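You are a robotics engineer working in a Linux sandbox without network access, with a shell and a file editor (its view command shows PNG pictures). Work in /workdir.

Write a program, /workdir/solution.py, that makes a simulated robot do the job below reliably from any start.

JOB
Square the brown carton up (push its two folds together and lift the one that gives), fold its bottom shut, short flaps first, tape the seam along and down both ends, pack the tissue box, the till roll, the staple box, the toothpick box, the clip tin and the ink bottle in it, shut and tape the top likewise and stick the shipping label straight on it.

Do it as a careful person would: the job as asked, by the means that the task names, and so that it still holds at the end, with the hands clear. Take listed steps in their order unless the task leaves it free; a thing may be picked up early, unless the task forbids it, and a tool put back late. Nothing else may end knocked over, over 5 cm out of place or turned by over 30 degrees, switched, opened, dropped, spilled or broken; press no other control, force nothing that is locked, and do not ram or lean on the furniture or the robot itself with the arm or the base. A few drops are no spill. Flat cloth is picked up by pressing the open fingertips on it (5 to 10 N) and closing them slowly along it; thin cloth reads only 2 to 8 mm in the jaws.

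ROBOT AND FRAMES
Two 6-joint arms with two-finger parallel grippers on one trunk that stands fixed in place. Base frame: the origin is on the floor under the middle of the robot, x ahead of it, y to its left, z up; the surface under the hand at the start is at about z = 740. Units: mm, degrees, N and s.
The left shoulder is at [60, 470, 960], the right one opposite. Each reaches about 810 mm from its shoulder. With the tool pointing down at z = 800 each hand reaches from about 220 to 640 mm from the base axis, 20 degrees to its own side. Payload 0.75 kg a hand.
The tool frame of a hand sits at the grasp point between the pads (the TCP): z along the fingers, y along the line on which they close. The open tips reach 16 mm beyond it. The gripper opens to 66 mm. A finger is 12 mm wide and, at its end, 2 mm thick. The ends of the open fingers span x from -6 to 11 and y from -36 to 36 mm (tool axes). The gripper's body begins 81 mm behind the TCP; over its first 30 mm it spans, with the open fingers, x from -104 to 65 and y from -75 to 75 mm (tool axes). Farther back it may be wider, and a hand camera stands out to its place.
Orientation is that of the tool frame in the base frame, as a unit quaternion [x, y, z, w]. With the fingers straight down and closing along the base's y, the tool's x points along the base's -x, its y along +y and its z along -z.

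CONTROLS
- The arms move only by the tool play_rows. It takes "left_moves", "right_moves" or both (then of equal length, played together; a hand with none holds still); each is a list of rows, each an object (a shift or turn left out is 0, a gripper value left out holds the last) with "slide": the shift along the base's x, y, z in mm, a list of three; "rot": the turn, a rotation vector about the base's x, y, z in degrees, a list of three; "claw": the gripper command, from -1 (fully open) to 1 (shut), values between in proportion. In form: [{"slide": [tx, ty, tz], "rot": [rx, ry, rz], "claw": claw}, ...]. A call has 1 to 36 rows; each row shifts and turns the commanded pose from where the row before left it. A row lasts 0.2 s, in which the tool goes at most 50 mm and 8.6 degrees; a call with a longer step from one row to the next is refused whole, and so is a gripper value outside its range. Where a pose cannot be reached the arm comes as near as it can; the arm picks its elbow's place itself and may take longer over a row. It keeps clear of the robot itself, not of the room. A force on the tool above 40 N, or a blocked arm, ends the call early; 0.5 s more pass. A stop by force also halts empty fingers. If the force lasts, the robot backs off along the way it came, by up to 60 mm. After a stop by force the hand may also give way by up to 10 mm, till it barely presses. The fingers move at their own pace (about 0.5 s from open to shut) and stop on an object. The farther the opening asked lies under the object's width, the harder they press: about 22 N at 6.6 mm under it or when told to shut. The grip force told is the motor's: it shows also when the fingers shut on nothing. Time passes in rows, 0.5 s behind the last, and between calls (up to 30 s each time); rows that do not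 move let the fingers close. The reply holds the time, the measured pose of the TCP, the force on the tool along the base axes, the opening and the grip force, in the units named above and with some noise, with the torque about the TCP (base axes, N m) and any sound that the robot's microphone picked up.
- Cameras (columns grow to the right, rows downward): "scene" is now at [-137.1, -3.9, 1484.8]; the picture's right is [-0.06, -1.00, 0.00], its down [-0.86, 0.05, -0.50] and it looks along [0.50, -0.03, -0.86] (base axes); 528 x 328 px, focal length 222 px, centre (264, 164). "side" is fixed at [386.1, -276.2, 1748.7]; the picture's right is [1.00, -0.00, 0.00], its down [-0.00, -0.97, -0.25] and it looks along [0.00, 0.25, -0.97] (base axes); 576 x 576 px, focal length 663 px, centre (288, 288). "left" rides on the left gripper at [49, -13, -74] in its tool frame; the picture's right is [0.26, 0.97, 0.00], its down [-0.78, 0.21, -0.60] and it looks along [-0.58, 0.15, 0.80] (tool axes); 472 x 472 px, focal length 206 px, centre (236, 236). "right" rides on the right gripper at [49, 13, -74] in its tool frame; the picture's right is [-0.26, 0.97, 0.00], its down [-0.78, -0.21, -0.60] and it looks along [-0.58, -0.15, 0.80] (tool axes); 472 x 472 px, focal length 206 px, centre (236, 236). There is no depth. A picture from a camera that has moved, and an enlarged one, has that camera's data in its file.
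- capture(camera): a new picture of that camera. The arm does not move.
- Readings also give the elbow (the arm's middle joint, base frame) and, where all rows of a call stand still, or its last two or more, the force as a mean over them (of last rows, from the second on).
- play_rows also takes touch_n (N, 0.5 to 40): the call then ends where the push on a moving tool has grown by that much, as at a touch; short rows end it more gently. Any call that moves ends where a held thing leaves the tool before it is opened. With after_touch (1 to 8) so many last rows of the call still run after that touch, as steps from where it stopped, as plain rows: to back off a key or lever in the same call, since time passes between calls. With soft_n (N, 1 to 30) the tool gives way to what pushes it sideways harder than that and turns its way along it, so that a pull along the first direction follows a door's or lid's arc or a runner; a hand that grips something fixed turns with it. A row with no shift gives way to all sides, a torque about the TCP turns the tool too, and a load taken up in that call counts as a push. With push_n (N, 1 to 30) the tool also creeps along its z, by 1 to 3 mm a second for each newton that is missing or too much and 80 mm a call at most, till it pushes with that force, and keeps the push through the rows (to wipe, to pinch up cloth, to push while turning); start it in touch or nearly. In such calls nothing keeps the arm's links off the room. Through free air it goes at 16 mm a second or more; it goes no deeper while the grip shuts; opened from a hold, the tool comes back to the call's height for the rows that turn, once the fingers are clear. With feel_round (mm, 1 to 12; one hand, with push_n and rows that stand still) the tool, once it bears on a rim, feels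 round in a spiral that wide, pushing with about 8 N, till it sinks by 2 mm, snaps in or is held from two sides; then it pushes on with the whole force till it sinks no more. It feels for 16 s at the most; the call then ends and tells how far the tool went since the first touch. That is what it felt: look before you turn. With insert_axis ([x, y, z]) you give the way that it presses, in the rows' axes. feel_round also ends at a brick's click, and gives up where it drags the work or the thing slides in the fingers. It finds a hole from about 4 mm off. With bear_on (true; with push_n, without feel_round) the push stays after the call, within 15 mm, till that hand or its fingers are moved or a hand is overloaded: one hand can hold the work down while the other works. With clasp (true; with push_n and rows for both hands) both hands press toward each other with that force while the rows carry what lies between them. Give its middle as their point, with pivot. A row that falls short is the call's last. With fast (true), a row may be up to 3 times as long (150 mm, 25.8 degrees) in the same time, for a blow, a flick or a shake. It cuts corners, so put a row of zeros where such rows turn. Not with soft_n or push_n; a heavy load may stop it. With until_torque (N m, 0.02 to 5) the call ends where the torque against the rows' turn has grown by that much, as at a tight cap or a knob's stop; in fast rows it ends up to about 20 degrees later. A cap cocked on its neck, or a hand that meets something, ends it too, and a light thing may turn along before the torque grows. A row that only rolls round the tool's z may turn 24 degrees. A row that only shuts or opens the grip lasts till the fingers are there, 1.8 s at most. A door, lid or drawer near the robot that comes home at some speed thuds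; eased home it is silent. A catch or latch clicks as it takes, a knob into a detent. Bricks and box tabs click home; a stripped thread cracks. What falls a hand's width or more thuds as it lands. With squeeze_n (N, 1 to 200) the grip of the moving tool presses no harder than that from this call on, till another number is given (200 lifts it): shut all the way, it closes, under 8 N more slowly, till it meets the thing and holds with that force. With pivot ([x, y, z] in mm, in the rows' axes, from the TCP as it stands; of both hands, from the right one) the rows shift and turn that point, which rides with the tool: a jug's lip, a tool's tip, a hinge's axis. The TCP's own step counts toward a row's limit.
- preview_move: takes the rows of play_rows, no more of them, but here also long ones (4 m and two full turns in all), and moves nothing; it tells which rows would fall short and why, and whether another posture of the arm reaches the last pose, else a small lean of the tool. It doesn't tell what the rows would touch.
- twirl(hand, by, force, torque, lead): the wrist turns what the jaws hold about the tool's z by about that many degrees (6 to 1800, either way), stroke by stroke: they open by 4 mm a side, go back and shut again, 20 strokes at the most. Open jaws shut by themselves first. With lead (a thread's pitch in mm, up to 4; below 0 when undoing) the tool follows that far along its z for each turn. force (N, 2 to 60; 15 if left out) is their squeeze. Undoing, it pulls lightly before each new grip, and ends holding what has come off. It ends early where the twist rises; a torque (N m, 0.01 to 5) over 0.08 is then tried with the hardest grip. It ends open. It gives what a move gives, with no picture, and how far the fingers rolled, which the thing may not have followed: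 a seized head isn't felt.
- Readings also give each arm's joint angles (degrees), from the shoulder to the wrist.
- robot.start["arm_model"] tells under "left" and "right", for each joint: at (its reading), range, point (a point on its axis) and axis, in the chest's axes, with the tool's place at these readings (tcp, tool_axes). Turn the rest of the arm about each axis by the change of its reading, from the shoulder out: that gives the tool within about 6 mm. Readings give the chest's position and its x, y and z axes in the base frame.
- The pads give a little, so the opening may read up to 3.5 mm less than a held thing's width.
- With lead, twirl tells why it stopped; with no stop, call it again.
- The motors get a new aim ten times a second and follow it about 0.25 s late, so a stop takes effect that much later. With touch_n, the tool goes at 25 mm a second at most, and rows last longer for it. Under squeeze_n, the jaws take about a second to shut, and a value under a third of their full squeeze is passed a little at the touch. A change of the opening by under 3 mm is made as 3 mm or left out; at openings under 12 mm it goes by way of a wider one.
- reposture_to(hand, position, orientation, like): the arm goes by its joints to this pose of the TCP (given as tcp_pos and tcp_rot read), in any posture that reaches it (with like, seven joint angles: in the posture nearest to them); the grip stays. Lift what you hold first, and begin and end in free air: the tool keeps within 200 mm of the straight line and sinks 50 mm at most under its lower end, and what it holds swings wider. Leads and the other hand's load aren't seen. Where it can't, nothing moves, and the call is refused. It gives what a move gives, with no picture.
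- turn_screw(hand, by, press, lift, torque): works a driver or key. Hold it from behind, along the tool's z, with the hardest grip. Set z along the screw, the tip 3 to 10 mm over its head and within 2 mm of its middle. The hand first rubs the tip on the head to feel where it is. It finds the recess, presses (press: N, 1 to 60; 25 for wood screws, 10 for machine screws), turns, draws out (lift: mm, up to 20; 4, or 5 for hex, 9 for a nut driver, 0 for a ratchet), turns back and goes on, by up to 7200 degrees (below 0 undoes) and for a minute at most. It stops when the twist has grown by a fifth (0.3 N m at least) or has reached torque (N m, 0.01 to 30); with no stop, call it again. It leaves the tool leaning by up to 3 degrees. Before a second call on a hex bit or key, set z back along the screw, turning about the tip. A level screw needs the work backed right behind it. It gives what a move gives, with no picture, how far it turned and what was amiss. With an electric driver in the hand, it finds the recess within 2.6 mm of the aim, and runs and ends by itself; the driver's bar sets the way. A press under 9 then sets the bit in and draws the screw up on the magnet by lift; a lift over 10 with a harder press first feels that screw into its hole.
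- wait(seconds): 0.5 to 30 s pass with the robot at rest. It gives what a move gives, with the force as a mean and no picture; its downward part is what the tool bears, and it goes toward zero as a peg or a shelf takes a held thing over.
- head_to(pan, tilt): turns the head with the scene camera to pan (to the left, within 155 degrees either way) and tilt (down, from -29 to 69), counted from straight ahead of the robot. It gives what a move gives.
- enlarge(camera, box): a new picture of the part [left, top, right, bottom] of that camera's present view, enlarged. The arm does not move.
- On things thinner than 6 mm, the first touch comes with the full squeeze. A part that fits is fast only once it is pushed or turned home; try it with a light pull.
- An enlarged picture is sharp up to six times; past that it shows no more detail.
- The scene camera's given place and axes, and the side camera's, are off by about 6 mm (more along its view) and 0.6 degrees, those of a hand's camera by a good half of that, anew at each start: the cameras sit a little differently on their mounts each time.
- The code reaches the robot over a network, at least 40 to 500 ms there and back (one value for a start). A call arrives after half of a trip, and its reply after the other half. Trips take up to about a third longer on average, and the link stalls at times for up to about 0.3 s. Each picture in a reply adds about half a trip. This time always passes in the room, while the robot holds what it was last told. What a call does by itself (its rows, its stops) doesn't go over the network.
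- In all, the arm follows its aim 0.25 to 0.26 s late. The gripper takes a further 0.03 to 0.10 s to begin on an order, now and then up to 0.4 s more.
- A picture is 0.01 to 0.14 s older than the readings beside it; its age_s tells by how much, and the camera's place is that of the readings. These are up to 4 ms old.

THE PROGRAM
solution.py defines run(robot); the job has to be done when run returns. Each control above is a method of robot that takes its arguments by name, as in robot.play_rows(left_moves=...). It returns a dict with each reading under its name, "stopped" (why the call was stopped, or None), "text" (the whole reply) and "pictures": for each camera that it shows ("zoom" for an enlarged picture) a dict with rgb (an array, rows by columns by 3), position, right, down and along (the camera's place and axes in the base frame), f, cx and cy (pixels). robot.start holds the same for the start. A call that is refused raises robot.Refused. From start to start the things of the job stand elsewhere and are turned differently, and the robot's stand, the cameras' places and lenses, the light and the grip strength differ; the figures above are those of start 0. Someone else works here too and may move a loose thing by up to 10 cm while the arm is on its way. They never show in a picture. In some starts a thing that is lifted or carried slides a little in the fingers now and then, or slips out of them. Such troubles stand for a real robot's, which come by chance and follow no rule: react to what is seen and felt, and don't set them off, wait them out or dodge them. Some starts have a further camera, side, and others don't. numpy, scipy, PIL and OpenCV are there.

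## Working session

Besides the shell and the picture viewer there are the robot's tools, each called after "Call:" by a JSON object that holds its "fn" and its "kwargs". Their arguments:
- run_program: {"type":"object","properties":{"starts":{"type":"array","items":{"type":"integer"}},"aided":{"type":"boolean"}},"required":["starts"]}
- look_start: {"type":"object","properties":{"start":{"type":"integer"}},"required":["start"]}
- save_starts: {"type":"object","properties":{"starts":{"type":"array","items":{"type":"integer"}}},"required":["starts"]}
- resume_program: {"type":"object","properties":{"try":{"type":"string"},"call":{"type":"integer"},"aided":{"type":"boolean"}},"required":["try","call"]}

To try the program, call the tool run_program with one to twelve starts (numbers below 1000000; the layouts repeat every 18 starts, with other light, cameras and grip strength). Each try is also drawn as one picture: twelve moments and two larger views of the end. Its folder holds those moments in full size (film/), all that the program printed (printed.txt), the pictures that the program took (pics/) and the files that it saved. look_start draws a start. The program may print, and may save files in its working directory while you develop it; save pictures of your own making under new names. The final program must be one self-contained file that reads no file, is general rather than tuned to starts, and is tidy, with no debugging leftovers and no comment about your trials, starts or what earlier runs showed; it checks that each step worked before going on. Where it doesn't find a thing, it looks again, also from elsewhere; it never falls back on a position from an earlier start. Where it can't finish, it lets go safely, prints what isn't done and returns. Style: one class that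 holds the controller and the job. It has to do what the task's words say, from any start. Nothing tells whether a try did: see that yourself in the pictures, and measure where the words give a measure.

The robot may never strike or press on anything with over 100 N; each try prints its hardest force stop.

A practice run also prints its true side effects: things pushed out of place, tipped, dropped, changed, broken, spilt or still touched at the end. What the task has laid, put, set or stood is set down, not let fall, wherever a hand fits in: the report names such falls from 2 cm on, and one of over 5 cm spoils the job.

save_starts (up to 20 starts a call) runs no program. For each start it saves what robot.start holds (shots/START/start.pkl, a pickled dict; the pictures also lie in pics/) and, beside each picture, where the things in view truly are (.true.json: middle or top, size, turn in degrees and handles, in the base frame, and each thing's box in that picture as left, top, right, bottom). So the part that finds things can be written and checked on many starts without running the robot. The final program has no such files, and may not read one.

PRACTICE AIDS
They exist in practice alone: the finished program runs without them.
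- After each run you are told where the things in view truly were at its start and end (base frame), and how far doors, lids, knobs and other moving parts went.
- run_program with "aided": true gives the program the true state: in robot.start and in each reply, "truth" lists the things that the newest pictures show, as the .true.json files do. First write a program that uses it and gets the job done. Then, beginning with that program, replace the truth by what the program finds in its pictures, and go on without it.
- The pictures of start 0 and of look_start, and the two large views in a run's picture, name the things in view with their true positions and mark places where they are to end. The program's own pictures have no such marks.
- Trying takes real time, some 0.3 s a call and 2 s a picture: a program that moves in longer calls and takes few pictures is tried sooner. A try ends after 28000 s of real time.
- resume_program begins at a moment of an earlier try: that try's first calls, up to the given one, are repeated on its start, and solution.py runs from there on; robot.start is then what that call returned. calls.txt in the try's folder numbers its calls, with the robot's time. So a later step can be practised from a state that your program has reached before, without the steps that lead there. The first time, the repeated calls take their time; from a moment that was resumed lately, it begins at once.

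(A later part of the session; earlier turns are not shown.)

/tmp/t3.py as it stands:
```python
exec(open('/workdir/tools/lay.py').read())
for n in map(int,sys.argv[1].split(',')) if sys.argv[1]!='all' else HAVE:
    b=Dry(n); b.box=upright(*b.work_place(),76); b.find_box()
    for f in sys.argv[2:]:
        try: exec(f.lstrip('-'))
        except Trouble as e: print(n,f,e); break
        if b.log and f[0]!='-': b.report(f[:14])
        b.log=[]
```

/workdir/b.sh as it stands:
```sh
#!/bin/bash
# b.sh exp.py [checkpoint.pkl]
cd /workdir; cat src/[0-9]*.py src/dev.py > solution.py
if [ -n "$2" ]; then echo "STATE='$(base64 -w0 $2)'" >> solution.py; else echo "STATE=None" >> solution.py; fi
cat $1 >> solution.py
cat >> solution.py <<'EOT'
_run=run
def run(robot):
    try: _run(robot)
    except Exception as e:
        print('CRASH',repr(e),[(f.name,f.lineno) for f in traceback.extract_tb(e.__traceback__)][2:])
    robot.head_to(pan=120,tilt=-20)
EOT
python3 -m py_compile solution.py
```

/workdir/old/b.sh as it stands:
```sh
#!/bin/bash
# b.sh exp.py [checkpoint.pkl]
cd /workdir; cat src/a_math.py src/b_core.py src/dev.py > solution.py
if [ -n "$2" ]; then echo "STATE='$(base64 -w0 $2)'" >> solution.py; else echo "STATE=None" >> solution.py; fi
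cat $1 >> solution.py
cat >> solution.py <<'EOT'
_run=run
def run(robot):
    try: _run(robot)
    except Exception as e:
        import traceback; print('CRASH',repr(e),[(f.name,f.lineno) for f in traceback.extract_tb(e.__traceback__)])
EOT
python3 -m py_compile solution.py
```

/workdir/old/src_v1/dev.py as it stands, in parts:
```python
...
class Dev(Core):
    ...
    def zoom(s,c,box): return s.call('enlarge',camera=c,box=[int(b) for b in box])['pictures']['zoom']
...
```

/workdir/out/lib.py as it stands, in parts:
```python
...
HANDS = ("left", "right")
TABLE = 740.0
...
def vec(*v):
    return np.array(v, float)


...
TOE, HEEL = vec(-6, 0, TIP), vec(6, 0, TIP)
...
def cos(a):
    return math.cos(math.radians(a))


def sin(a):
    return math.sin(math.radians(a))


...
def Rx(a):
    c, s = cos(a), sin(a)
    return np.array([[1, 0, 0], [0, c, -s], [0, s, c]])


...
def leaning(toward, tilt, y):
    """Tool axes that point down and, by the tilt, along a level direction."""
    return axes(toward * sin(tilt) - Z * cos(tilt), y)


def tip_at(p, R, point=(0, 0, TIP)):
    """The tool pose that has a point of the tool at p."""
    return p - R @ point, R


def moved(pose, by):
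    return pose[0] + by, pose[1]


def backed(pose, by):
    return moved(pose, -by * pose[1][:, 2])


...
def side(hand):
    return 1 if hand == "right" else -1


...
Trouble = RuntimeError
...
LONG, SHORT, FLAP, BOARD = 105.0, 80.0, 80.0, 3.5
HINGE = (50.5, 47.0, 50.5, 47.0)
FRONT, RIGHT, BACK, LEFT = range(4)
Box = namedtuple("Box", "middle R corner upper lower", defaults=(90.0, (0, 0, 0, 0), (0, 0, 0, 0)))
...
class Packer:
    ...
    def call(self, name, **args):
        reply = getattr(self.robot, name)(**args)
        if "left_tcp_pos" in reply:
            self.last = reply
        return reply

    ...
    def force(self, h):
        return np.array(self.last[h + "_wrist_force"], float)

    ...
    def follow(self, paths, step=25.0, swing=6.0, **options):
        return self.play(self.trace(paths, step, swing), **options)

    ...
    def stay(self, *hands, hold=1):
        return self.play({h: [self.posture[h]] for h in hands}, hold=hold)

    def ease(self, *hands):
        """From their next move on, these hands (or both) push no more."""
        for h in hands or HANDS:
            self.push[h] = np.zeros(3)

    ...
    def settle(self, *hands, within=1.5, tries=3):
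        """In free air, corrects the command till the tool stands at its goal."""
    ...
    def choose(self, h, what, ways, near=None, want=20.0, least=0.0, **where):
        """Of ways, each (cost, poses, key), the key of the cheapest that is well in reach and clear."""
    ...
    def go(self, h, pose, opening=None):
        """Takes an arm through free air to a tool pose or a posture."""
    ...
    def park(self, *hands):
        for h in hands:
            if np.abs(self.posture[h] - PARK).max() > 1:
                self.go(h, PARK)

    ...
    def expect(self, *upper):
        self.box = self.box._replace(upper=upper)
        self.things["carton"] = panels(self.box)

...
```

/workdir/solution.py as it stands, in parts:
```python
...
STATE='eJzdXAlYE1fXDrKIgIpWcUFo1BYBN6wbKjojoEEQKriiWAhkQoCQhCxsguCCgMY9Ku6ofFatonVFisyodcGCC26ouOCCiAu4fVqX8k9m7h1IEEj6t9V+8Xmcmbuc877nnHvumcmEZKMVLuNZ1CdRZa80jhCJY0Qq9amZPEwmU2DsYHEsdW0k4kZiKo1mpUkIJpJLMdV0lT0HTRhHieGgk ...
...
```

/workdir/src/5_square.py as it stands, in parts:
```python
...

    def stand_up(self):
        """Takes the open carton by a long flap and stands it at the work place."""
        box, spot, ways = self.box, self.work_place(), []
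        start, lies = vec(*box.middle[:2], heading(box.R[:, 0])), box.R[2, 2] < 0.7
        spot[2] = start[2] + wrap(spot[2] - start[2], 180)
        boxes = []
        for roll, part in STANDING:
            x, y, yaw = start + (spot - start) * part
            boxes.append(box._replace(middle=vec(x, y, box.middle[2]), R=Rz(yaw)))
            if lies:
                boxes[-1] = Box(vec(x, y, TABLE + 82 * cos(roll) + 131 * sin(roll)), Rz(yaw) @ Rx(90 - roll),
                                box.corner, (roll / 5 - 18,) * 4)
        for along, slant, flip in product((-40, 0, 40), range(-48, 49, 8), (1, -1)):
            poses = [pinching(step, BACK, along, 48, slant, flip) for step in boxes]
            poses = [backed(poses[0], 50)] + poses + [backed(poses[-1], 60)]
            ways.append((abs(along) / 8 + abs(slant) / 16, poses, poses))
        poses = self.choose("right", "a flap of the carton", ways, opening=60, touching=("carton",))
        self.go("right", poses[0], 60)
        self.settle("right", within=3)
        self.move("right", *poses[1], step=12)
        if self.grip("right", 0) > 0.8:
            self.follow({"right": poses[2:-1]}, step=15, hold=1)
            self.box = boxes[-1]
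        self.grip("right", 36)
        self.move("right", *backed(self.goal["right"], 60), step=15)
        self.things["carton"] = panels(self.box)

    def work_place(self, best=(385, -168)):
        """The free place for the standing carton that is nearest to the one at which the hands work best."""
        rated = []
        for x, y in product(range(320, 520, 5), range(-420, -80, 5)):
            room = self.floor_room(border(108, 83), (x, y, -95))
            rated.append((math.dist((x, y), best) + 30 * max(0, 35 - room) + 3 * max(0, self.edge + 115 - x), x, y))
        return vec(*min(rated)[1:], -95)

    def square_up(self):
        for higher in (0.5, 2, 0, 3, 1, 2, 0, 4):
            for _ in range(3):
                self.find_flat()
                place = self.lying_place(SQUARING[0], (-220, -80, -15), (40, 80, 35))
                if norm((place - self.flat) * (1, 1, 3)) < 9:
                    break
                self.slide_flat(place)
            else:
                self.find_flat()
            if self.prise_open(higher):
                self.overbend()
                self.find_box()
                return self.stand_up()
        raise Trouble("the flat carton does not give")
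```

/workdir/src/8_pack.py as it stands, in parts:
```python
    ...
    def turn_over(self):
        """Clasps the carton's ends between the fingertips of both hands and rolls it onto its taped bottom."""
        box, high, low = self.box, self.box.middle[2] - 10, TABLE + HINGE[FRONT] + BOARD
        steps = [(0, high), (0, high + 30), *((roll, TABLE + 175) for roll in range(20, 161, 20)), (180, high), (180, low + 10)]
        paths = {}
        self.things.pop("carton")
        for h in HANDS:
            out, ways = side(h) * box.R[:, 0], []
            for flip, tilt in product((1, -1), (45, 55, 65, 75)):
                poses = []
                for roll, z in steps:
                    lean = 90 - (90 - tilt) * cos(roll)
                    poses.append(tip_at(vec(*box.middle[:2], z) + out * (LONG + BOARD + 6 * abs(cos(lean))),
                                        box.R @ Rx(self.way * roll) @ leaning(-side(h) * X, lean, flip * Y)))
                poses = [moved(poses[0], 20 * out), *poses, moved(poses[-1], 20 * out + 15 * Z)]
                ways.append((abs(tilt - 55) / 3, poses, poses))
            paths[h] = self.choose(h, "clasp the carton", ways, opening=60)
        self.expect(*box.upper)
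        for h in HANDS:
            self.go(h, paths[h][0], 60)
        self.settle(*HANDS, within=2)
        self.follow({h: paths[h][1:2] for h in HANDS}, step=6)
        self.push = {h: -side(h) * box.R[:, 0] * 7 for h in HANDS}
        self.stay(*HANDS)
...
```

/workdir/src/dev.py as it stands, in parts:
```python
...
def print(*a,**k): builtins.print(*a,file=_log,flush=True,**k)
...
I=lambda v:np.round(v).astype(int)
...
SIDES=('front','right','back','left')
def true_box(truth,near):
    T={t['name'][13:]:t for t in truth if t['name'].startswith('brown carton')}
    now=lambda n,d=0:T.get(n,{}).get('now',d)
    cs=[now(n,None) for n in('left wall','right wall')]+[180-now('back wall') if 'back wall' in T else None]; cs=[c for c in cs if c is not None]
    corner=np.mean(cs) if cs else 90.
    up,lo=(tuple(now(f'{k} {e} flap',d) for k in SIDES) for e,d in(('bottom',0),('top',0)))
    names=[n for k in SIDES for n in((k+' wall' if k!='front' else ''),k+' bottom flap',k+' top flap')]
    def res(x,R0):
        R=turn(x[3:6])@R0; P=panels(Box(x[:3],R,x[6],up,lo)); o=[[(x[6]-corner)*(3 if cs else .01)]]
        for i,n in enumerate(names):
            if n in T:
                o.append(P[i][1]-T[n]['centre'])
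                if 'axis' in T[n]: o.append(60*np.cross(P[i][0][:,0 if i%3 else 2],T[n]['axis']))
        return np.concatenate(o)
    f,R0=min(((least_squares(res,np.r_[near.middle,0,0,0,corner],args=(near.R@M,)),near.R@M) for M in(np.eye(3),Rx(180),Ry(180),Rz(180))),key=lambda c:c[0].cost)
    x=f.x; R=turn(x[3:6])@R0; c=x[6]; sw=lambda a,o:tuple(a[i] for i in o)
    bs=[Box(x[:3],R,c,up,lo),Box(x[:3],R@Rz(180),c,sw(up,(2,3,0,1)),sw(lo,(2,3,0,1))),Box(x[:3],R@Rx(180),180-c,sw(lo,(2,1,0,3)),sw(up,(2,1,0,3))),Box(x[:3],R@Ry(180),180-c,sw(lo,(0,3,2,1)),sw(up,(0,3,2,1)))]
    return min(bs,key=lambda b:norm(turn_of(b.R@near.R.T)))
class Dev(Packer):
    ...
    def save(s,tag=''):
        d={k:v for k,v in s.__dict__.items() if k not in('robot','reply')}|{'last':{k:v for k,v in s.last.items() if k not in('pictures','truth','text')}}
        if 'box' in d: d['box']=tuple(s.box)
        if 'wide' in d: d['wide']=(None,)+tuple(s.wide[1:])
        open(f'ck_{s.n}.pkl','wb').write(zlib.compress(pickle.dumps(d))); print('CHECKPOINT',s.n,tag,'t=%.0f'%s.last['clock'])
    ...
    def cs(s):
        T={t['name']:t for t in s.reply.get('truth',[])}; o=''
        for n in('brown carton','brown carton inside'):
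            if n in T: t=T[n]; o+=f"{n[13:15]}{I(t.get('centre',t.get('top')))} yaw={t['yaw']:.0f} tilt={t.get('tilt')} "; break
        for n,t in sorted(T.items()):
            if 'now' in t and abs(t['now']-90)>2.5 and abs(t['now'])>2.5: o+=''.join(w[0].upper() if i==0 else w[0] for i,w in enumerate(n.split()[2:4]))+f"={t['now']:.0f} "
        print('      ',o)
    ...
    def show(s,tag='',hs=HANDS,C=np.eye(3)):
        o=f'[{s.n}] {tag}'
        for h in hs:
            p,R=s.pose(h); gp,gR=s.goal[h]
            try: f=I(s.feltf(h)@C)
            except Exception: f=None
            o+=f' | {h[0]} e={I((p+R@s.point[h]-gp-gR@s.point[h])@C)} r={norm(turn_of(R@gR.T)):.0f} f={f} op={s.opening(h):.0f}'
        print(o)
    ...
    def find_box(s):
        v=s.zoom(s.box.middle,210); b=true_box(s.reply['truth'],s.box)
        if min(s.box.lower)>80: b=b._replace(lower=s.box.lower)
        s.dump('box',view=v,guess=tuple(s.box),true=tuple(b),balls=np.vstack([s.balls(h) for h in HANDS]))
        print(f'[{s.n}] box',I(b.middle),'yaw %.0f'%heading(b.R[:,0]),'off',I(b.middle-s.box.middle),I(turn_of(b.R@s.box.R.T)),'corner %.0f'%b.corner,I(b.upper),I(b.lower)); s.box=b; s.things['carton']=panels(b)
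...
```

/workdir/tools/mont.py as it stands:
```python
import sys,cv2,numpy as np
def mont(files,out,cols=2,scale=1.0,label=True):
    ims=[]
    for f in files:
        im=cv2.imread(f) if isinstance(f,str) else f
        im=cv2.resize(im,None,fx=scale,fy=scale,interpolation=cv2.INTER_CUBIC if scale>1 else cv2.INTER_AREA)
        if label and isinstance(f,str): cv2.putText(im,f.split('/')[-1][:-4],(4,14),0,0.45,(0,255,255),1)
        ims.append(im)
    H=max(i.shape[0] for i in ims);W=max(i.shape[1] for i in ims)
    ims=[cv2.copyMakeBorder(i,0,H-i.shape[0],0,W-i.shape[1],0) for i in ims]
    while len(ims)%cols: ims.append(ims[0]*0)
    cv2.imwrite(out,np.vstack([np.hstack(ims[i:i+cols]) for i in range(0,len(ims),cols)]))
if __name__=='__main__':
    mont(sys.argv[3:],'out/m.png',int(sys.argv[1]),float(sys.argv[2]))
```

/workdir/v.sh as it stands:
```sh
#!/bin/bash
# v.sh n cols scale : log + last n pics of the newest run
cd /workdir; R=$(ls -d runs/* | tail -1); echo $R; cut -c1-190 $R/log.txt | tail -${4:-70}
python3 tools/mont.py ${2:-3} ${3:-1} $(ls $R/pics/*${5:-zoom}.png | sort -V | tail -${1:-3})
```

```bash
cd /workdir && python3 - <<'E'
s=open('src/8_pack.py').read()
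s=s.replace("middle[2] - 10,","middle[2] - 20,").replace("low + 10","low + 20").replace("self.way * roll","roll")
s=s.replace("for flip, tilt in product((1, -1), (45, 55, 65, 75)):","for flip, *tilts in product((1, -1), (55, 70), (35, 45, 55)):").replace("(90 - tilt) * cos","(90 - tilts[roll > 90]) * cos").replace("abs(tilt - 55) / 3, poses","abs(tilts[0] - tilts[1]) / 3, poses")
open('src/8_pack.py','w').write(s)
s=open('src/dev.py').read()
s=s.replace("""    up,lo=(tuple(now(f'{k} {e} flap',d) for k in SIDES) for e,d in(('bottom',0),('top',0)))""","""    fl=near.middle[2]<800; up,lo=(tuple(now(f'{k} {e} flap',d) for k in SIDES) for e,d in(('bottom',90*(fl or min(near.upper)>80)),('top',90*(fl and min(near.upper)>80))))""")
open('src/dev.py','w').write(s)
E
python3 /tmp/t3.py 4,5,11,13,16 "-b.box=b.box._replace(corner=90); b.expect(90,90,90,90)" 'b.turn_over()' | cut -c1-150
cat > e.py <<'E'
def run(robot):
    b=Dev(robot,STATE); Dev.verbose=True; b.expect(90,90,90,90)
    b.turn_over(); Dev.verbose=False; b.find_box(); b.save()
E
./b.sh e.py runs/082_start10/ck_328.pkl
```

```text
4 b.turn_over() | l sl 11@76/149 [ 36 59 54 88 72 -50] q2max 108 cl 44 staple | r sl 32@99/149 [ 2 28 121 76 57 -143] q2max 135 cl 31 gun arms 219@72 
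5 b.turn_over() | l sl 17@78/150 [ 39 53 65 86 73 -54] q2max 108 cl 3 shippin | r sl 25@101/150 [ 2 24 132 80 56 -150] q2max 145 cl 74 table arms 219@
11 b.turn_over() | l sl 17@78/150 [ 39 53 65 86 73 -54] q2max 108 cl 3 shippin | r sl 25@101/150 [ 2 24 132 80 56 -150] q2max 145 cl 74 table arms 219
13 b.turn_over() | l sl 18@79/152 [ 39 52 66 87 72 -54] q2max 108 cl 15 label f | r sl 24@102/152 [ 2 23 133 81 55 -151] q2max 146 cl 74 table arms 21
16 b.turn_over() | l sl 10@84/149 [ 38 60 40 66 77 -49] q2max 108 cl 3 shippin | r sl 29@101/149 [ 1 26 125 77 57 -146] q2max 139 cl 74 table arms 219
```

Call:
{"fn": "resume_program", "kwargs": {"try": "082_start10", "call": 328, "aided": true}}

```text
start 10: the program ran to its end; ended at 631 s after 14 calls; force stops 1, the hardest at 48 N; side effects: none; picture: runs/083_start10/film.png
truly, at the start (base frame, mm): tissue box middle [453.0, 236.0, 768.0], turned 7.0 degrees; brown carton inside top [436.0, -119.0, 823.0], turned -101.0 degrees; till roll middle [473.0, 81.0, 776.0], turned -83.0 degrees; staple box middle [357.0, 224.0, 761.0], turned 7.0 degrees; toothpick box middle [377.0, 69.0, 763.0], turned 7.0 degrees; clip tin middle [367.0, 146.0, 762.0], turned -83.0 degrees; ink bottle middle [463.0, 159.0, 779.0], turned -83.0 degrees; shipping label middle [577.0, 173.0, 823.0], turned -83.0 degrees; brown carton left bottom flap middle [399.0, -86.0, 748.0], turned to 0.0 degrees (shut 90.0, open 0.0); brown carton front bottom flap middle [390.0, -110.0, 742.0], turned to 0.0 degrees (shut 90.0, open 0.0); goods board middle [498.0, 163.0, 744.0], turned -83.0 degrees; brown carton left wall middle [485.0, -103.0, 748.0], turned to 2.0 degrees (shut 90.0, open 0.0); brown carton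 back bottom flap middle [359.0, -267.0, 751.0], turned to 0.0 degrees (shut 90.0, open 0.0); brown carton back wall middle [449.0, -285.0, 751.0], turned to 178.0 degrees (shut 90.0, open 0.0); label feeder middle [603.0, 176.0, 785.0], turned -83.0 degrees; brown carton left top flap middle [570.0, -120.0, 748.0], turned to 0.0 degrees (shut 90.0, open 0.0)
truly, at the end (base frame, mm): brown carton middle [338.0, -164.0, 871.0], turned -98.0 degrees; tissue box middle [453.0, 238.0, 768.0], turned 7.0 degrees; brown carton inside top [419.0, -175.0, 916.0], turned -98.0 degrees; till roll middle [472.0, 83.0, 776.0], turned -83.0 degrees; staple box middle [357.0, 227.0, 761.0], turned 7.0 degrees; toothpick box middle [375.0, 72.0, 763.0], turned 7.0 degrees; clip tin middle [366.0, 150.0, 762.0], turned -83.0 degrees; ink bottle middle [462.0, 161.0, 779.0], turned -83.0 degrees; shipping label middle [577.0, 174.0, 823.0], turned -83.0 degrees; red tape gun middle [434.0, -470.0, 777.0], turned -10.0 degrees; brown carton right wall middle [406.0, -279.0, 871.0], turned to 91.2 degrees (shut 90.0, open 0.0); tape gun board middle [441.0, -483.0, 744.0], turned -99.0 degrees; brown carton right bottom flap middle [410.0, -238.0, 918.0], turned to 90.0 degrees (shut 90.0, open 0.0); brown carton right top flap middle [405.0, -278.0, 784.0], turned to 0.4 degrees (shut 90.0, open 0.0); brown carton front bottom flap middle [379.0, -169.0, 922.0], turned to 90.2 degrees (shut 90.0, open 0.0); brown carton back bottom flap middle [461.0, -177.0, 922.0], turned to 90.2 degrees (shut 90.0, open 0.0)
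truly, parts that move: brown carton left bottom flap turns from 90 (shut) to 0 (open) degrees: 0 at the start, 0 to 90 on the way, 90 at the end; brown carton front bottom flap turns from 90 (shut) to 0 (open) degrees: 0 at the start, 0 to 90.3 on the way, 90.2 at the end; brown carton left wall turns from 90 (shut) to 0 (open) degrees: 2 at the start, 2 to 91.2 on the way, 91.2 at the end; brown carton back bottom flap turns from 90 (shut) to 0 (open) degrees: 0 at the start, 0 to 90.3 on the way, 90.2 at the end; brown carton back wall turns from 90 (shut) to 0 (open) degrees: 178 at the start, 88.8 to 178 on the way, 88.8 at the end; brown carton left top flap turns from 90 (shut) to 0 (open) degrees: 0 at the start, 0 to 0 on the way, -0 at the end; brown carton right bottom flap turns from 90 (shut) to 0 (open) degrees: 90 at the start, 90 to 90 on the way, 90 at the end; brown carton right wall turns from 90 (shut) to 0 (open) degrees: 91.2 at the start, 91.2 to 91.2 on the way, 91.2 at the end
```

```bash
cd /workdir && R=$(ls -d runs/* | tail -1); cut -c1-170 $R/log.txt; ls $R/film | head -20; python3 tools/mont.py 4 0.7 $(ls $R/film/* | sort -V | sed -n 5,11p) $(ls $R/pics/*zoom.png | sort -V | tail -1)
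```

```text
[334]  | l e=[-1  4  5] r=0 f=[ 2  0 -3] op=60 | r e=[1 0 1] r=0 f=[-3  2 -3] op=60
       [ 288 -160  871] yaw=-97 tilt=90 
   [337] STOP stopped in row 21 (right hand): the force on the tool passed its limit at 48 N (the readings are from after th
[337]  | l e=[0 0 0] r=0 f=[0 0 0] op=60 | r e=[0 0 0] r=0 f=[0 0 0] op=60
       [ 338 -164  871] yaw=-98 tilt=90 
[338]  | l e=[1 2 2] r=0 f=[ 1  1 -2] op=60 | r e=[-2  0  1] r=1 f=[ 1  2 -1] op=60
       [ 338 -164  871] yaw=-98 tilt=90 
[341] box [ 420 -173  871] yaw -98 off [50 -2 77] [ 0  0 -1] corner 91 [90 90 90 90] [90 90 90 90]
CHECKPOINT 341  t=628
00_550s.png
01_550s.png
02_579s.png
03_579s.png
04_579s.png
05_579s.png
06_613s.png
07_613s.png
08_613s.png
09_613s.png
10_631s.png
11_631s.png
```

View /workdir/out/m.png

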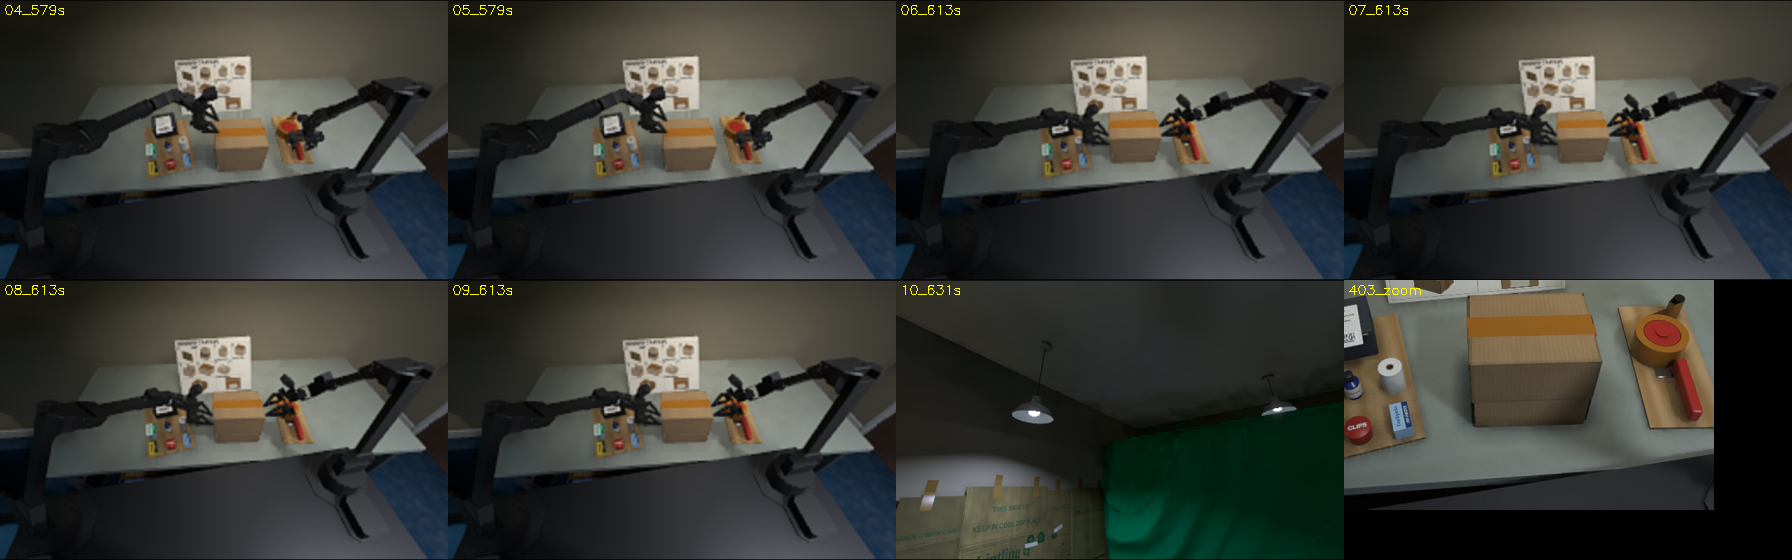

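```bash
cd /workdir && cat >> src/dev.py <<'E'
def stepwise(look=None):
    f=Dev.follow
    def g(s,paths,*a,**k):
        for i in range(len(next(iter(paths.values())))):
            r=f(s,{h:p[i:i+1] for h,p in paths.items()},*a,**k)
            if look: look(s)
            if r: return r
    Dev.follow=g
E
cat > e.py <<'E'
def run(robot):
    b=Dev(robot,STATE); Dev.verbose=True; b.expect(90,90,90,90); k=[0]
    def look(s):
        s.zoom(s.box.middle,170); k[0]+=1
        if k[0]==1: s.save()
        if k[0]==6: raise Trouble('end')
    stepwise(look); b.turn_over()
E
./b.sh e.py runs/082_start10/ck_328.pkl
```

```text
(no output)
```

Call:
{"fn": "resume_program", "kwargs": {"try": "082_start10", "call": 328, "aided": true}}

```text
start 10: the program ran to its end; ended at 617 s after 19 calls; force stops 0; side effects: tc carton right is still touched; tc carton left is still touched; picture: runs/084_start10/film.png
truly, at the start (base frame, mm): tissue box middle [453.0, 236.0, 768.0], turned 7.0 degrees; brown carton inside top [436.0, -119.0, 823.0], turned -101.0 degrees; till roll middle [473.0, 81.0, 776.0], turned -83.0 degrees; staple box middle [357.0, 224.0, 761.0], turned 7.0 degrees; toothpick box middle [377.0, 69.0, 763.0], turned 7.0 degrees; clip tin middle [367.0, 146.0, 762.0], turned -83.0 degrees; ink bottle middle [463.0, 159.0, 779.0], turned -83.0 degrees; shipping label middle [577.0, 173.0, 823.0], turned -83.0 degrees; brown carton left bottom flap middle [399.0, -86.0, 748.0], turned to 0.0 degrees (shut 90.0, open 0.0); brown carton front bottom flap middle [390.0, -110.0, 742.0], turned to 0.0 degrees (shut 90.0, open 0.0); goods board middle [498.0, 163.0, 744.0], turned -83.0 degrees; brown carton left wall middle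 [485.0, -103.0, 748.0], turned to 2.0 degrees (shut 90.0, open 0.0); brown carton back bottom flap middle [359.0, -267.0, 751.0], turned to 0.0 degrees (shut 90.0, open 0.0); brown carton back wall middle [449.0, -285.0, 751.0], turned to 178.0 degrees (shut 90.0, open 0.0); label feeder middle [603.0, 176.0, 785.0], turned -83.0 degrees; brown carton left top flap middle [570.0, -120.0, 748.0], turned to 0.0 degrees (shut 90.0, open 0.0)
truly, at the end (base frame, mm): brown carton middle [299.0, -162.0, 871.0], turned -98.0 degrees; tissue box middle [453.0, 238.0, 768.0], turned 7.0 degrees; brown carton inside top [380.0, -173.0, 915.0], turned -98.0 degrees; till roll middle [472.0, 83.0, 776.0], turned -83.0 degrees; staple box middle [357.0, 227.0, 761.0], turned 7.0 degrees; toothpick box middle [375.0, 72.0, 763.0], turned 7.0 degrees; clip tin middle [366.0, 150.0, 762.0], turned -83.0 degrees; ink bottle middle [462.0, 161.0, 779.0], turned -83.0 degrees; shipping label middle [577.0, 174.0, 823.0], turned -83.0 degrees; brown carton right wall middle [367.0, -277.0, 871.0], turned to 91.2 degrees (shut 90.0, open 0.0); brown carton right bottom flap middle [371.0, -237.0, 918.0], turned to 89.9 degrees (shut 90.0, open 0.0); brown carton left wall middle [395.0, -66.0, 871.0], turned to 91.2 degrees (shut 90.0, open 0.0); brown carton left bottom flap middle [390.0, -106.0, 918.0], turned to 89.9 degrees (shut 90.0, open 0.0); brown carton front bottom flap middle [340.0, -168.0, 921.0], turned to 90.2 degrees (shut 90.0, open 0.0); brown carton back bottom flap middle [422.0, -175.0, 921.0], turned to 90.2 degrees (shut 90.0, open 0.0); brown carton right top flap middle [367.0, -277.0, 783.0], turned to 0.4 degrees (shut 90.0, open 0.0)
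truly, parts that move: brown carton left bottom flap turns from 90 (shut) to 0 (open) degrees: 0 at the start, 0 to 90 on the way, 89.9 at the end; brown carton front bottom flap turns from 90 (shut) to 0 (open) degrees: 0 at the start, 0 to 90.3 on the way, 90.2 at the end; brown carton left wall turns from 90 (shut) to 0 (open) degrees: 2 at the start, 2 to 91.2 on the way, 91.2 at the end; brown carton back bottom flap turns from 90 (shut) to 0 (open) degrees: 0 at the start, 0 to 90.3 on the way, 90.2 at the end; brown carton back wall turns from 90 (shut) to 0 (open) degrees: 178 at the start, 178 to 178 on the way, 178 at the end; brown carton left top flap turns from 90 (shut) to 0 (open) degrees: 0 at the start, 0 to 0 on the way, 0 at the end; brown carton right wall turns from 90 (shut) to 0 (open) degrees: 91.2 at the start, 91.2 to 91.2 on the way, 91.2 at the end; brown carton right top flap turns from 90 (shut) to 0 (open) degrees: 0.4 at the start, 0.4 to 0.4 on the way, 0.4 at the end
```

```bash
cd /workdir && ./v.sh 6 3 0.9
```

```text
runs/084_start10
[334]  | l e=[-3  4  2] r=0 f=[ 1  0 -2] op=60 | r e=[0 1 1] r=1 f=[-2  1  0] op=60
       [ 288 -160  871] yaw=-97 tilt=90 
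CHECKPOINT 335  t=599
[337]  | l e=[-1  3 -1] r=0 f=[ 8  1 -3] op=60 | r e=[0 1 3] r=1 f=[-7 -1  1] op=60
       [ 288 -160  871] yaw=-97 tilt=90 
[339]  | l e=[-2  5  0] r=1 f=[10  2 -2] op=60 | r e=[-1  0  4] r=1 f=[-11   4  -3] op=60
       [ 288 -159  871] yaw=-98 tilt=90 
[341]  | l e=[-1  5  5] r=1 f=[10  1 -1] op=60 | r e=[-1 -1  1] r=0 f=[-5  0  3] op=60
       [ 287 -159  871] yaw=-98 tilt=90 
[343]  | l e=[1 3 9] r=1 f=[ 9  2 -2] op=60 | r e=[1 1 4] r=1 f=[-8  2 -1] op=59
       [ 292 -162  871] yaw=-98 tilt=90 
[345]  | l e=[ 1  2 13] r=2 f=[ 9  2 -3] op=59 | r e=[1 1 5] r=0 f=[-8  1  0] op=58
       [ 299 -162  871] yaw=-98 tilt=90 
CRASH RuntimeError('end') [('turn_over', 1269), ('g', 1435), ('look', 1444)]
```

View /workdir/out/m.png

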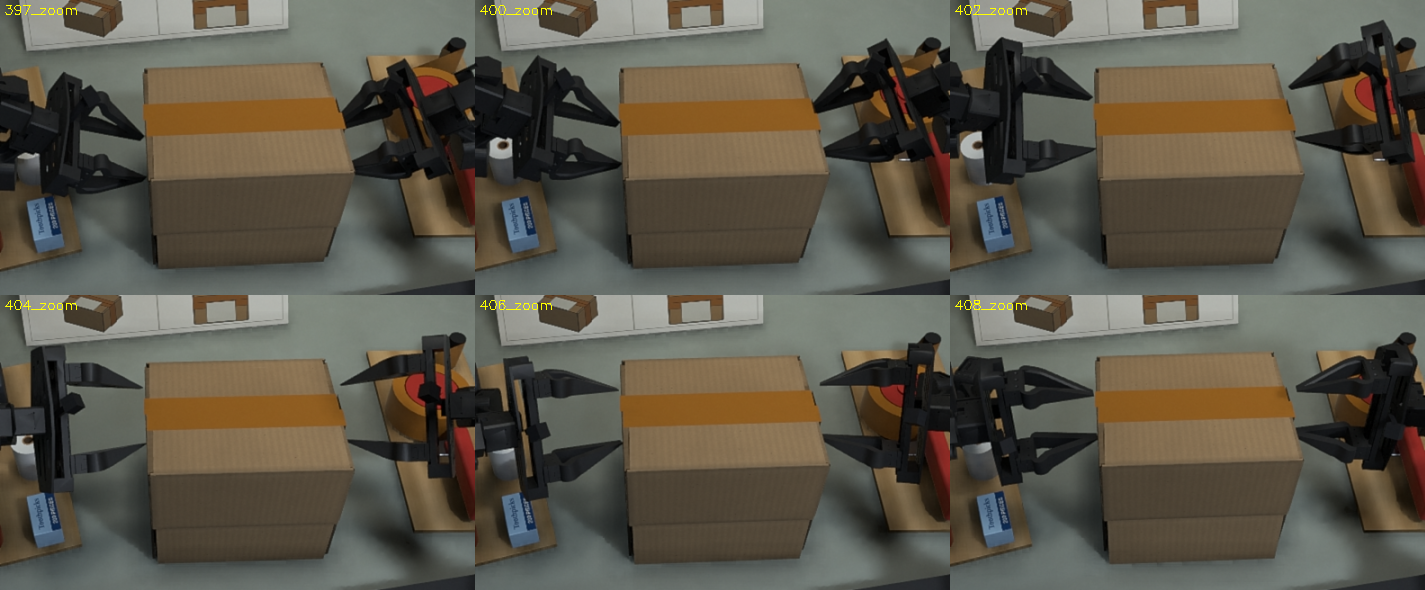

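```bash
cd /workdir && cat > e.py <<'E'
def run(robot):
    b=Dev(robot,STATE); flips={h:np.sign(b.goal[h][1][:,1]@b.box.R[:,1]) for h in HANDS}
    for tilt,op,F in ((55,60,7),(55,60,14),(88,60,7),(55,30,7),(55,0,7),(35,60,7)):
        b.find_box(); u,v,_=b.box.R.T
        P={h:tip_at(b.box.middle-10*Z+side(h)*u*(108.5+6*cos(tilt)),leaning(-side(h)*u,tilt,flips[h]*v)) for h in HANDS}
        if tilt>80: P={h:moved(P[h],22*Z) for h in HANDS}; P={h:(P[h][0],leaning(-side(h)*u,75,flips[h]*v)) for h in HANDS}
        b.follow({h:[moved(P[h],side(h)*u*12)] for h in HANDS},jaws={h:op for h in HANDS},hold=2); b.follow({h:[P[h]] for h in HANDS},step=6)
        b.push={h:-side(h)*u*F for h in HANDS}; b.stay(*HANDS); print(tilt,op,F,[I(b.force(h)@b.box.R) for h in HANDS])
        b.follow({h:[moved(P[h],20*Z)] for h in HANDS}); b.show(C=b.box.R); b.cs(); b.call('wait',seconds=3); b.cs()
        b.follow({h:[P[h]] for h in HANDS},step=8); b.ease(); b.follow({h:[moved(P[h],side(h)*u*15)] for h in HANDS})
E
./b.sh e.py runs/084_start10/ck_335.pkl
```

```text
(no output)
```

Call:
{"fn": "resume_program", "kwargs": {"try": "084_start10", "call": 335, "aided": true}}

```text
start 10: the program ran to its end; ended at 675 s after 49 calls; force stops 0; side effects: none; picture: runs/085_start10/film.png
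truly, at the start (base frame, mm): tissue box middle [453.0, 236.0, 768.0], turned 7.0 degrees; brown carton inside top [436.0, -119.0, 823.0], turned -101.0 degrees; till roll middle [473.0, 81.0, 776.0], turned -83.0 degrees; staple box middle [357.0, 224.0, 761.0], turned 7.0 degrees; toothpick box middle [377.0, 69.0, 763.0], turned 7.0 degrees; clip tin middle [367.0, 146.0, 762.0], turned -83.0 degrees; ink bottle middle [463.0, 159.0, 779.0], turned -83.0 degrees; shipping label middle [577.0, 173.0, 823.0], turned -83.0 degrees; brown carton left bottom flap middle [399.0, -86.0, 748.0], turned to 0.0 degrees (shut 90.0, open 0.0); brown carton front bottom flap middle [390.0, -110.0, 742.0], turned to 0.0 degrees (shut 90.0, open 0.0); goods board middle [498.0, 163.0, 744.0], turned -83.0 degrees; brown carton left wall middle [485.0, -103.0, 748.0], turned to 2.0 degrees (shut 90.0, open 0.0); brown carton back bottom flap middle [359.0, -267.0, 751.0], turned to 0.0 degrees (shut 90.0, open 0.0); brown carton back wall middle [449.0, -285.0, 751.0], turned to 178.0 degrees (shut 90.0, open 0.0); label feeder middle [603.0, 176.0, 785.0], turned -83.0 degrees; brown carton left top flap middle [570.0, -120.0, 748.0], turned to 0.0 degrees (shut 90.0, open 0.0)
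truly, at the end (base frame, mm): brown carton middle [282.0, -137.0, 871.0], turned -102.0 degrees; tissue box middle [453.0, 238.0, 768.0], turned 7.0 degrees; brown carton inside top [361.0, -155.0, 916.0], turned -102.0 degrees; till roll middle [472.0, 83.0, 776.0], turned -83.0 degrees; staple box middle [357.0, 227.0, 761.0], turned 7.0 degrees; toothpick box middle [375.0, 72.0, 763.0], turned 7.0 degrees; clip tin middle [366.0, 150.0, 762.0], turned -83.0 degrees; ink bottle middle [462.0, 161.0, 779.0], turned -83.0 degrees; shipping label middle [577.0, 174.0, 823.0], turned -83.0 degrees; brown carton left wall middle [384.0, -48.0, 871.0], turned to 91.2 degrees (shut 90.0, open 0.0); brown carton right wall middle [340.0, -257.0, 871.0], turned to 91.2 degrees (shut 90.0, open 0.0); brown carton right bottom flap middle [347.0, -217.0, 918.0], turned to 89.8 degrees (shut 90.0, open 0.0); brown carton left bottom flap middle [377.0, -88.0, 918.0], turned to 89.8 degrees (shut 90.0, open 0.0); brown carton left top flap middle [384.0, -48.0, 784.0], turned to 0.0 degrees (shut 90.0, open 0.0); brown carton right top flap middle [339.0, -257.0, 784.0], turned to 0.4 degrees (shut 90.0, open 0.0); brown carton front bottom flap middle [321.0, -146.0, 922.0], turned to 90.1 degrees (shut 90.0, open 0.0)
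truly, parts that move: brown carton left bottom flap turns from 90 (shut) to 0 (open) degrees: 0 at the start, 0 to 90 on the way, 89.8 at the end; brown carton front bottom flap turns from 90 (shut) to 0 (open) degrees: 0 at the start, 0 to 90.3 on the way, 90.1 at the end; brown carton left wall turns from 90 (shut) to 0 (open) degrees: 2 at the start, 2 to 91.2 on the way, 91.2 at the end; brown carton back bottom flap turns from 90 (shut) to 0 (open) degrees: 0 at the start, 0 to 90.3 on the way, 90.1 at the end; brown carton back wall turns from 90 (shut) to 0 (open) degrees: 178 at the start, 88.8 to 178 on the way, 88.8 at the end; brown carton left top flap turns from 90 (shut) to 0 (open) degrees: 0 at the start, 0 to 0 on the way, 0 at the end; brown carton right wall turns from 90 (shut) to 0 (open) degrees: 91.2 at the start, 91.2 to 91.2 on the way, 91.2 at the end; brown carton right top flap turns from 90 (shut) to 0 (open) degrees: 0.4 at the start, 0.4 to 0.4 on the way, 0.4 at the end
```

```bash
cd /workdir && R=$(ls -d runs/* | tail -1); grep -v 'box' $R/log.txt | cut -c1-170
```

```text
55 60 7 [array([-14,  -7,   4]), array([10, -3,  0])]
[340]  | l e=[-1  2 -5] r=0 f=[ 7  0 -3] op=60 | r e=[0 2 2] r=1 f=[-9  0 -2] op=60
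       [ 287 -156  871] yaw=-98 tilt=90 
       [ 287 -156  871] yaw=-98 tilt=90 
55 60 14 [array([-24,  -8,   2]), array([19, -6,  1])]
[348]  | l e=[-2  3 -3] r=1 f=[16  1 -4] op=60 | r e=[0 2 2] r=1 f=[-15  -1  -1] op=60
       [ 287 -152  872] yaw=-99 tilt=90 
       [ 287 -152  872] yaw=-99 tilt=90 
88 60 7 [array([-12,  -4,   0]), array([ 9, -5,  4])]
[356]  | l e=[-2  4 -1] r=0 f=[ 8  0 -1] op=60 | r e=[ 0 -1  0] r=1 f=[-7  0  0] op=60
       [ 285 -150  890] yaw=-99 tilt=89 
       [ 285 -150  891] yaw=-99 tilt=90 
55 30 7 [array([-14,  -8,   2]), array([11, -5,  3])]
[364]  | l e=[-2  4 -4] r=1 f=[ 6 -2 -1] op=30 | r e=[0 2 1] r=1 f=[-7 -1 -1] op=29
       [ 282 -146  871] yaw=-100 tilt=90 
       [ 282 -146  871] yaw=-100 tilt=90 
55 0 7 [array([-14,  -6,   2]), array([12, -6,  3])]
[372]  | l e=[-1  3 -5] r=1 f=[ 6 -2 -2] op=0 | r e=[0 2 2] r=1 f=[-5 -2  2] op=0
       [ 282 -143  871] yaw=-101 tilt=90 
       [ 282 -143  871] yaw=-101 tilt=90 
35 60 7 [array([-19, -11,   0]), array([14, -4,  2])]
[380]  | l e=[-3  2 -6] r=1 f=[ 3 -4  0] op=60 | r e=[ 0 -1  1] r=1 f=[-6 -2 -3] op=60
       [ 282 -138  871] yaw=-102 tilt=90 
       [ 282 -138  871] yaw=-102 tilt=90 
```

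```bash
cd /workdir
cat > src/8_pack.py <<'E'

    # ---- turning the carton over and packing it ----

    def lay_down(self):
        """Clasps the carton's ends between the fingertips of both hands and rolls it onto its back wall."""
        box, frames, paths = self.box, [], {}
        for roll, lift in ((0, 0), (0, 18), *((roll, 22) for roll in range(15, 91, 15)), (90, 0)):
            middle = box.middle + X * max(0, 420 - box.middle[0]) * roll / 90
            frames.append((vec(*middle[:2], TABLE + 131 * cos(roll) + 84 * sin(roll) + lift), box.R @ Rx(-roll)))
        for h in HANDS:
            out, ways = side(h) * X, []
            for roll, lean in product((45, 60, 75), (78, 84)):
                p, R = tip_at(out * (LONG + BOARD + 1) + (0, -40, 15), Rx(roll) @ leaning(-out, lean, -side(h) * Y))
                poses = [(middle + B @ p, B @ R) for middle, B in frames]
                poses = [backed(poses[0], 20), *poses, backed(poses[-1], 20)]
                ways.append((roll / 15 - lean / 2, poses, poses))
            paths[h] = self.choose(h, "clasp the carton", ways, opening=44, touching=("carton",))
        for h in HANDS:
            self.go(h, paths[h][0], 44)
        self.settle(*HANDS, within=2)
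        self.follow({h: paths[h][1:2] for h in HANDS}, step=6)
        self.push = {h: -side(h) * box.R[:, 0] * 8 for h in HANDS}
        self.stay(*HANDS)
        self.follow({h: paths[h][2:-1] for h in HANDS}, step=10, swing=4, hold=1)
        self.ease()
        self.follow({h: paths[h][-1:] for h in HANDS}, step=8)
        self.box = Box(frames[-1][0], box.R @ Rx(90), lower=(90,) * 4)
        self.expect(0, 0, 0, 0)
        self.park(*HANDS)
E
python3 - <<'E'
s=open('src/5_square.py').read()
s=s.replace('''    def stand_up(self):
        """Takes the open carton by a long flap and stands it at the work place."""
        box, spot, ways = self.box, self.work_place(), []
''','''    def stand_up(self, spot):
        """Takes the open carton by a long flap and stands it at a place."""
        box, ways = self.box, []
        high = HINGE[FRONT] + (BOARD if min(box.lower) > 80 else FLAP)
''').replace("131 * sin(roll)","high * sin(roll)").replace("return self.stand_up()","return self.stand_up(self.work_place())")
open('src/5_square.py','w').write(s)
s=open('src/dev.py').read()
s=s.replace("fl=near.middle[2]<800;","fl=min(near.lower)>80;")
open('src/dev.py','w').write(s)
E
python3 /tmp/t3.py all "-b.box=b.box._replace(corner=90); b.expect(90,90,90,90)" 'b.lay_down();b.stand_up(b.work_place((440,-400)));b.note=b.box.middle' | sed 's/q2max [0-9]*//g' | cut -c1-190
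```

```text
   way 5 slack [ 27  26  28  20   0 -20 -38 -55 -71 -69 -67] [ 38.   54.1  72.6 105.1  61.6 246.1]
0 b.lay_down();b.stand_up(b.work_place((440,-400)));b.note=b.box.middle the left hand finds no way to clasp the carton
   way 5 slack [ 27  26  28  20   0 -20 -38 -55 -71 -69 -67] [ 38.   54.1  72.6 105.1  61.6 246.1]
1 b.lay_down();b.stand_up(b.work_place((440,-400)));b.note=b.box.middle the left hand finds no way to clasp the carton
   way 5 slack [ 27  26  28  20   0 -20 -38 -55 -71 -69 -67] [ 38.   54.1  72.6 105.1  61.6 246.1]
2 b.lay_down();b.stand_up(b.work_place((440,-400)));b.note=b.box.middle the left hand finds no way to clasp the carton
   way 5 slack [ 29  27  30  21   0 -19 -37 -53 -69 -66 -65] [ 36.2  52.1  76.9 105.   63.6 244. ]
3 b.lay_down();b.stand_up(b.work_place((440,-400)));b.note=b.box.middle the left hand finds no way to clasp the carton
   way 5 slack [ 23  21  24  13  -6 -25 -43 -59 -74 -72 -70] [ 37.   56.2  68.  103.1  61.8 249. ]
4 b.lay_down();b.stand_up(b.work_place((440,-400)));b.note=b.box.middle the left hand finds no way to clasp the carton
   way 5 slack [ 27  26  28  20   0 -20 -38 -55 -71 -69 -67] [ 38.   54.1  72.6 105.1  61.6 246.1]
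5 b.lay_down();b.stand_up(b.work_place((440,-400)));b.note=b.box.middle the left hand finds no way to clasp the carton
   way 5 slack [ 27  26  28  20   0 -20 -38 -55 -71 -69 -67] [ 38.   54.1  72.6 105.1  61.6 246.1]
6 b.lay_down();b.stand_up(b.work_place((440,-400)));b.note=b.box.middle the left hand finds no way to clasp the carton
   way 5 slack [ 26  24  27  18  -2 -21 -39 -55 -71 -69 -67] [ 38.   54.1  72.6 105.1  61.6 246.1]
7 b.lay_down();b.stand_up(b.work_place((440,-400)));b.note=b.box.middle the left hand finds no way to clasp the carton
   way 5 slack [ 27  26  28  20   0 -20 -38 -55 -71 -69 -67] [ 38.   54.1  72.6 105.1  61.6 246.1]
8 b.lay_down();b.stand_up(b.work_place((440,-400)));b.note=b.box.middle the left hand finds no way to clasp the carton
   way 5 slack [ 27  26  28  20   0 -20 -38 -55 -71 -69 -67] [ 38.   54.1  72.6 105.1  61.6 246.1]
9 b.lay_down();b.stand_up(b.work_place((440,-400)));b.note=b.box.middle the left hand finds no way to clasp the carton
   way 5 slack [ 27  26  28  20   0 -20 -38 -55 -71 -69 -67] [ 38.   54.1  72.6 105.1  61.6 246.1]
10 b.lay_down();b.stand_up(b.work_place((440,-400)));b.note=b.box.middle the left hand finds no way to clasp the carton
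   way 5 slack [ 27  26  28  20   0 -20 -38 -55 -71 -69 -67] [ 38.   54.1  72.6 105.1  61.6 246.1]
11 b.lay_down();b.stand_up(b.work_place((440,-400)));b.note=b.box.middle the left hand finds no way to clasp the carton
   way 5 slack [ 28  26  29  20   0 -20 -38 -55 -71 -69 -67] [ 38.   54.1  72.6 105.1  61.6 246.1]
13 b.lay_down();b.stand_up(b.work_place((440,-400)));b.note=b.box.middle the left hand finds no way to clasp the carton
   way 5 slack [ 25  23  25  16  -3 -23 -40 -56 -71 -69 -68] [ 38.4  54.7  71.4 105.1  61.1 246.7]
16 b.lay_down();b.stand_up(b.work_place((440,-400)));b.note=b.box.middle the left hand finds no way to clasp the carton
```

```bash
cd /workdir && python3 - <<'E'
s=open('src/8_pack.py').read()
a=s.index('        for h in HANDS:\n            out, ways'); b=s.index('        self.settle(*HANDS, within=2)')
s=s[:a]+'''        for h, opening, rolls in (("left", 0, (0, -20)), ("right", 56, (15, 30, 45, 60))):
            out, ways = side(h) * X, []
            for roll, lean in product(rolls, (78, 84)):
                R = Rx(roll) @ leaning(-out, lean, -side(h) * Y)
                poses = [tip_at(middle + B @ (out * (LONG + BOARD + 1) + (0, -40, 10)), (B if opening else box.R) @ R)
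                         for middle, B in frames]
                poses = [backed(poses[0], 20), *poses, backed(poses[-1], 20)]
                ways.append((-lean, poses, poses))
            paths[h] = self.choose(h, "clasp the carton", ways, opening=opening, touching=("carton",))
            self.go(h, paths[h][0], opening)
'''+s[b:]
s=s.replace("between the fingertips of both hands and rolls it onto its back wall","and rolls it onto its back wall; the left fingertips are the pivot")
open('src/8_pack.py','w').write(s)
E
python3 /tmp/t3.py all "-b.box=b.box._replace(corner=90); b.expect(90,90,90,90)" 'b.lay_down();b.stand_up(b.work_place((440,-400)));b.note=b.box.middle' | sed 's/q2max [0-9]*//g; s/b.lay_down.*middle//' | cut -c1-170
```

```text
   way 0 slack [-4 -5 -1 23 34 39 38 36 31 27 27] [  -3.4   22.4  142.9   91.6   77.6 -180.3]
0  the right hand finds no way to clasp the carton
   way 0 slack [-4 -5 -1 23 34 39 38 36 31 27 27] [  -3.4   22.4  142.9   91.6   77.6 -180.3]
1  the right hand finds no way to clasp the carton
   way 0 slack [-4 -5 -1 23 34 39 38 36 31 27 27] [  -3.4   22.4  142.9   91.6   77.6 -180.3]
2  the right hand finds no way to clasp the carton
   way 0 slack [-4 -5 -1 23 34 39 40 37 31 27 27] [   1.2   22.4  142.9   96.1   76.4 -180.4]
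3  the right hand finds no way to clasp the carton
   way 0 slack [ 2  1  5 28 42 41 38 35 29 26 26] [  -2.9   26.   132.4   90.6   77.3 -173.2]
4  the right hand finds no way to clasp the carton
   way 0 slack [-4 -5 -1 23 34 39 38 36 31 27 27] [  -3.4   22.4  142.9   91.6   77.6 -180.3]
5  the right hand finds no way to clasp the carton
   way 0 slack [-4 -5 -1 23 34 39 38 36 31 27 27] [  -3.4   22.4  142.9   91.6   77.6 -180.3]
6  the right hand finds no way to clasp the carton
   way 0 slack [-1 -2  1 25 37 41 38 36 31 27 27] [  -3.2   23.8  138.7   91.2   77.5 -177.4]
7  the right hand finds no way to clasp the carton
   way 0 slack [-4 -5 -1 23 34 39 38 36 31 27 27] [  -3.4   22.4  142.9   91.6   77.6 -180.3]
8  the right hand finds no way to clasp the carton
   way 0 slack [-4 -5 -1 23 34 39 38 36 31 27 27] [  -3.4   22.4  142.9   91.6   77.6 -180.3]
9  the right hand finds no way to clasp the carton
   way 0 slack [-4 -5 -1 23 34 39 38 36 31 27 27] [  -3.4   22.4  142.9   91.6   77.6 -180.3]
10  the right hand finds no way to clasp the carton
   way 0 slack [-4 -5 -1 23 34 39 38 36 31 27 27] [  -3.4   22.4  142.9   91.6   77.6 -180.3]
11  the right hand finds no way to clasp the carton
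   way 7 slack [ 23  23  23  20   0 -19 -35 -49 -61 -58 -59] [ -4.   34.4 118.9  85.9  86.3 236.9]
13  the right hand finds no way to clasp the carton
   way 0 slack [ 0  0  2 26 38 41 38 35 31 27 27] [  -4.1   24.5  136.6   90.    77.7 -176. ]
16  the right hand finds no way to clasp the carton
```

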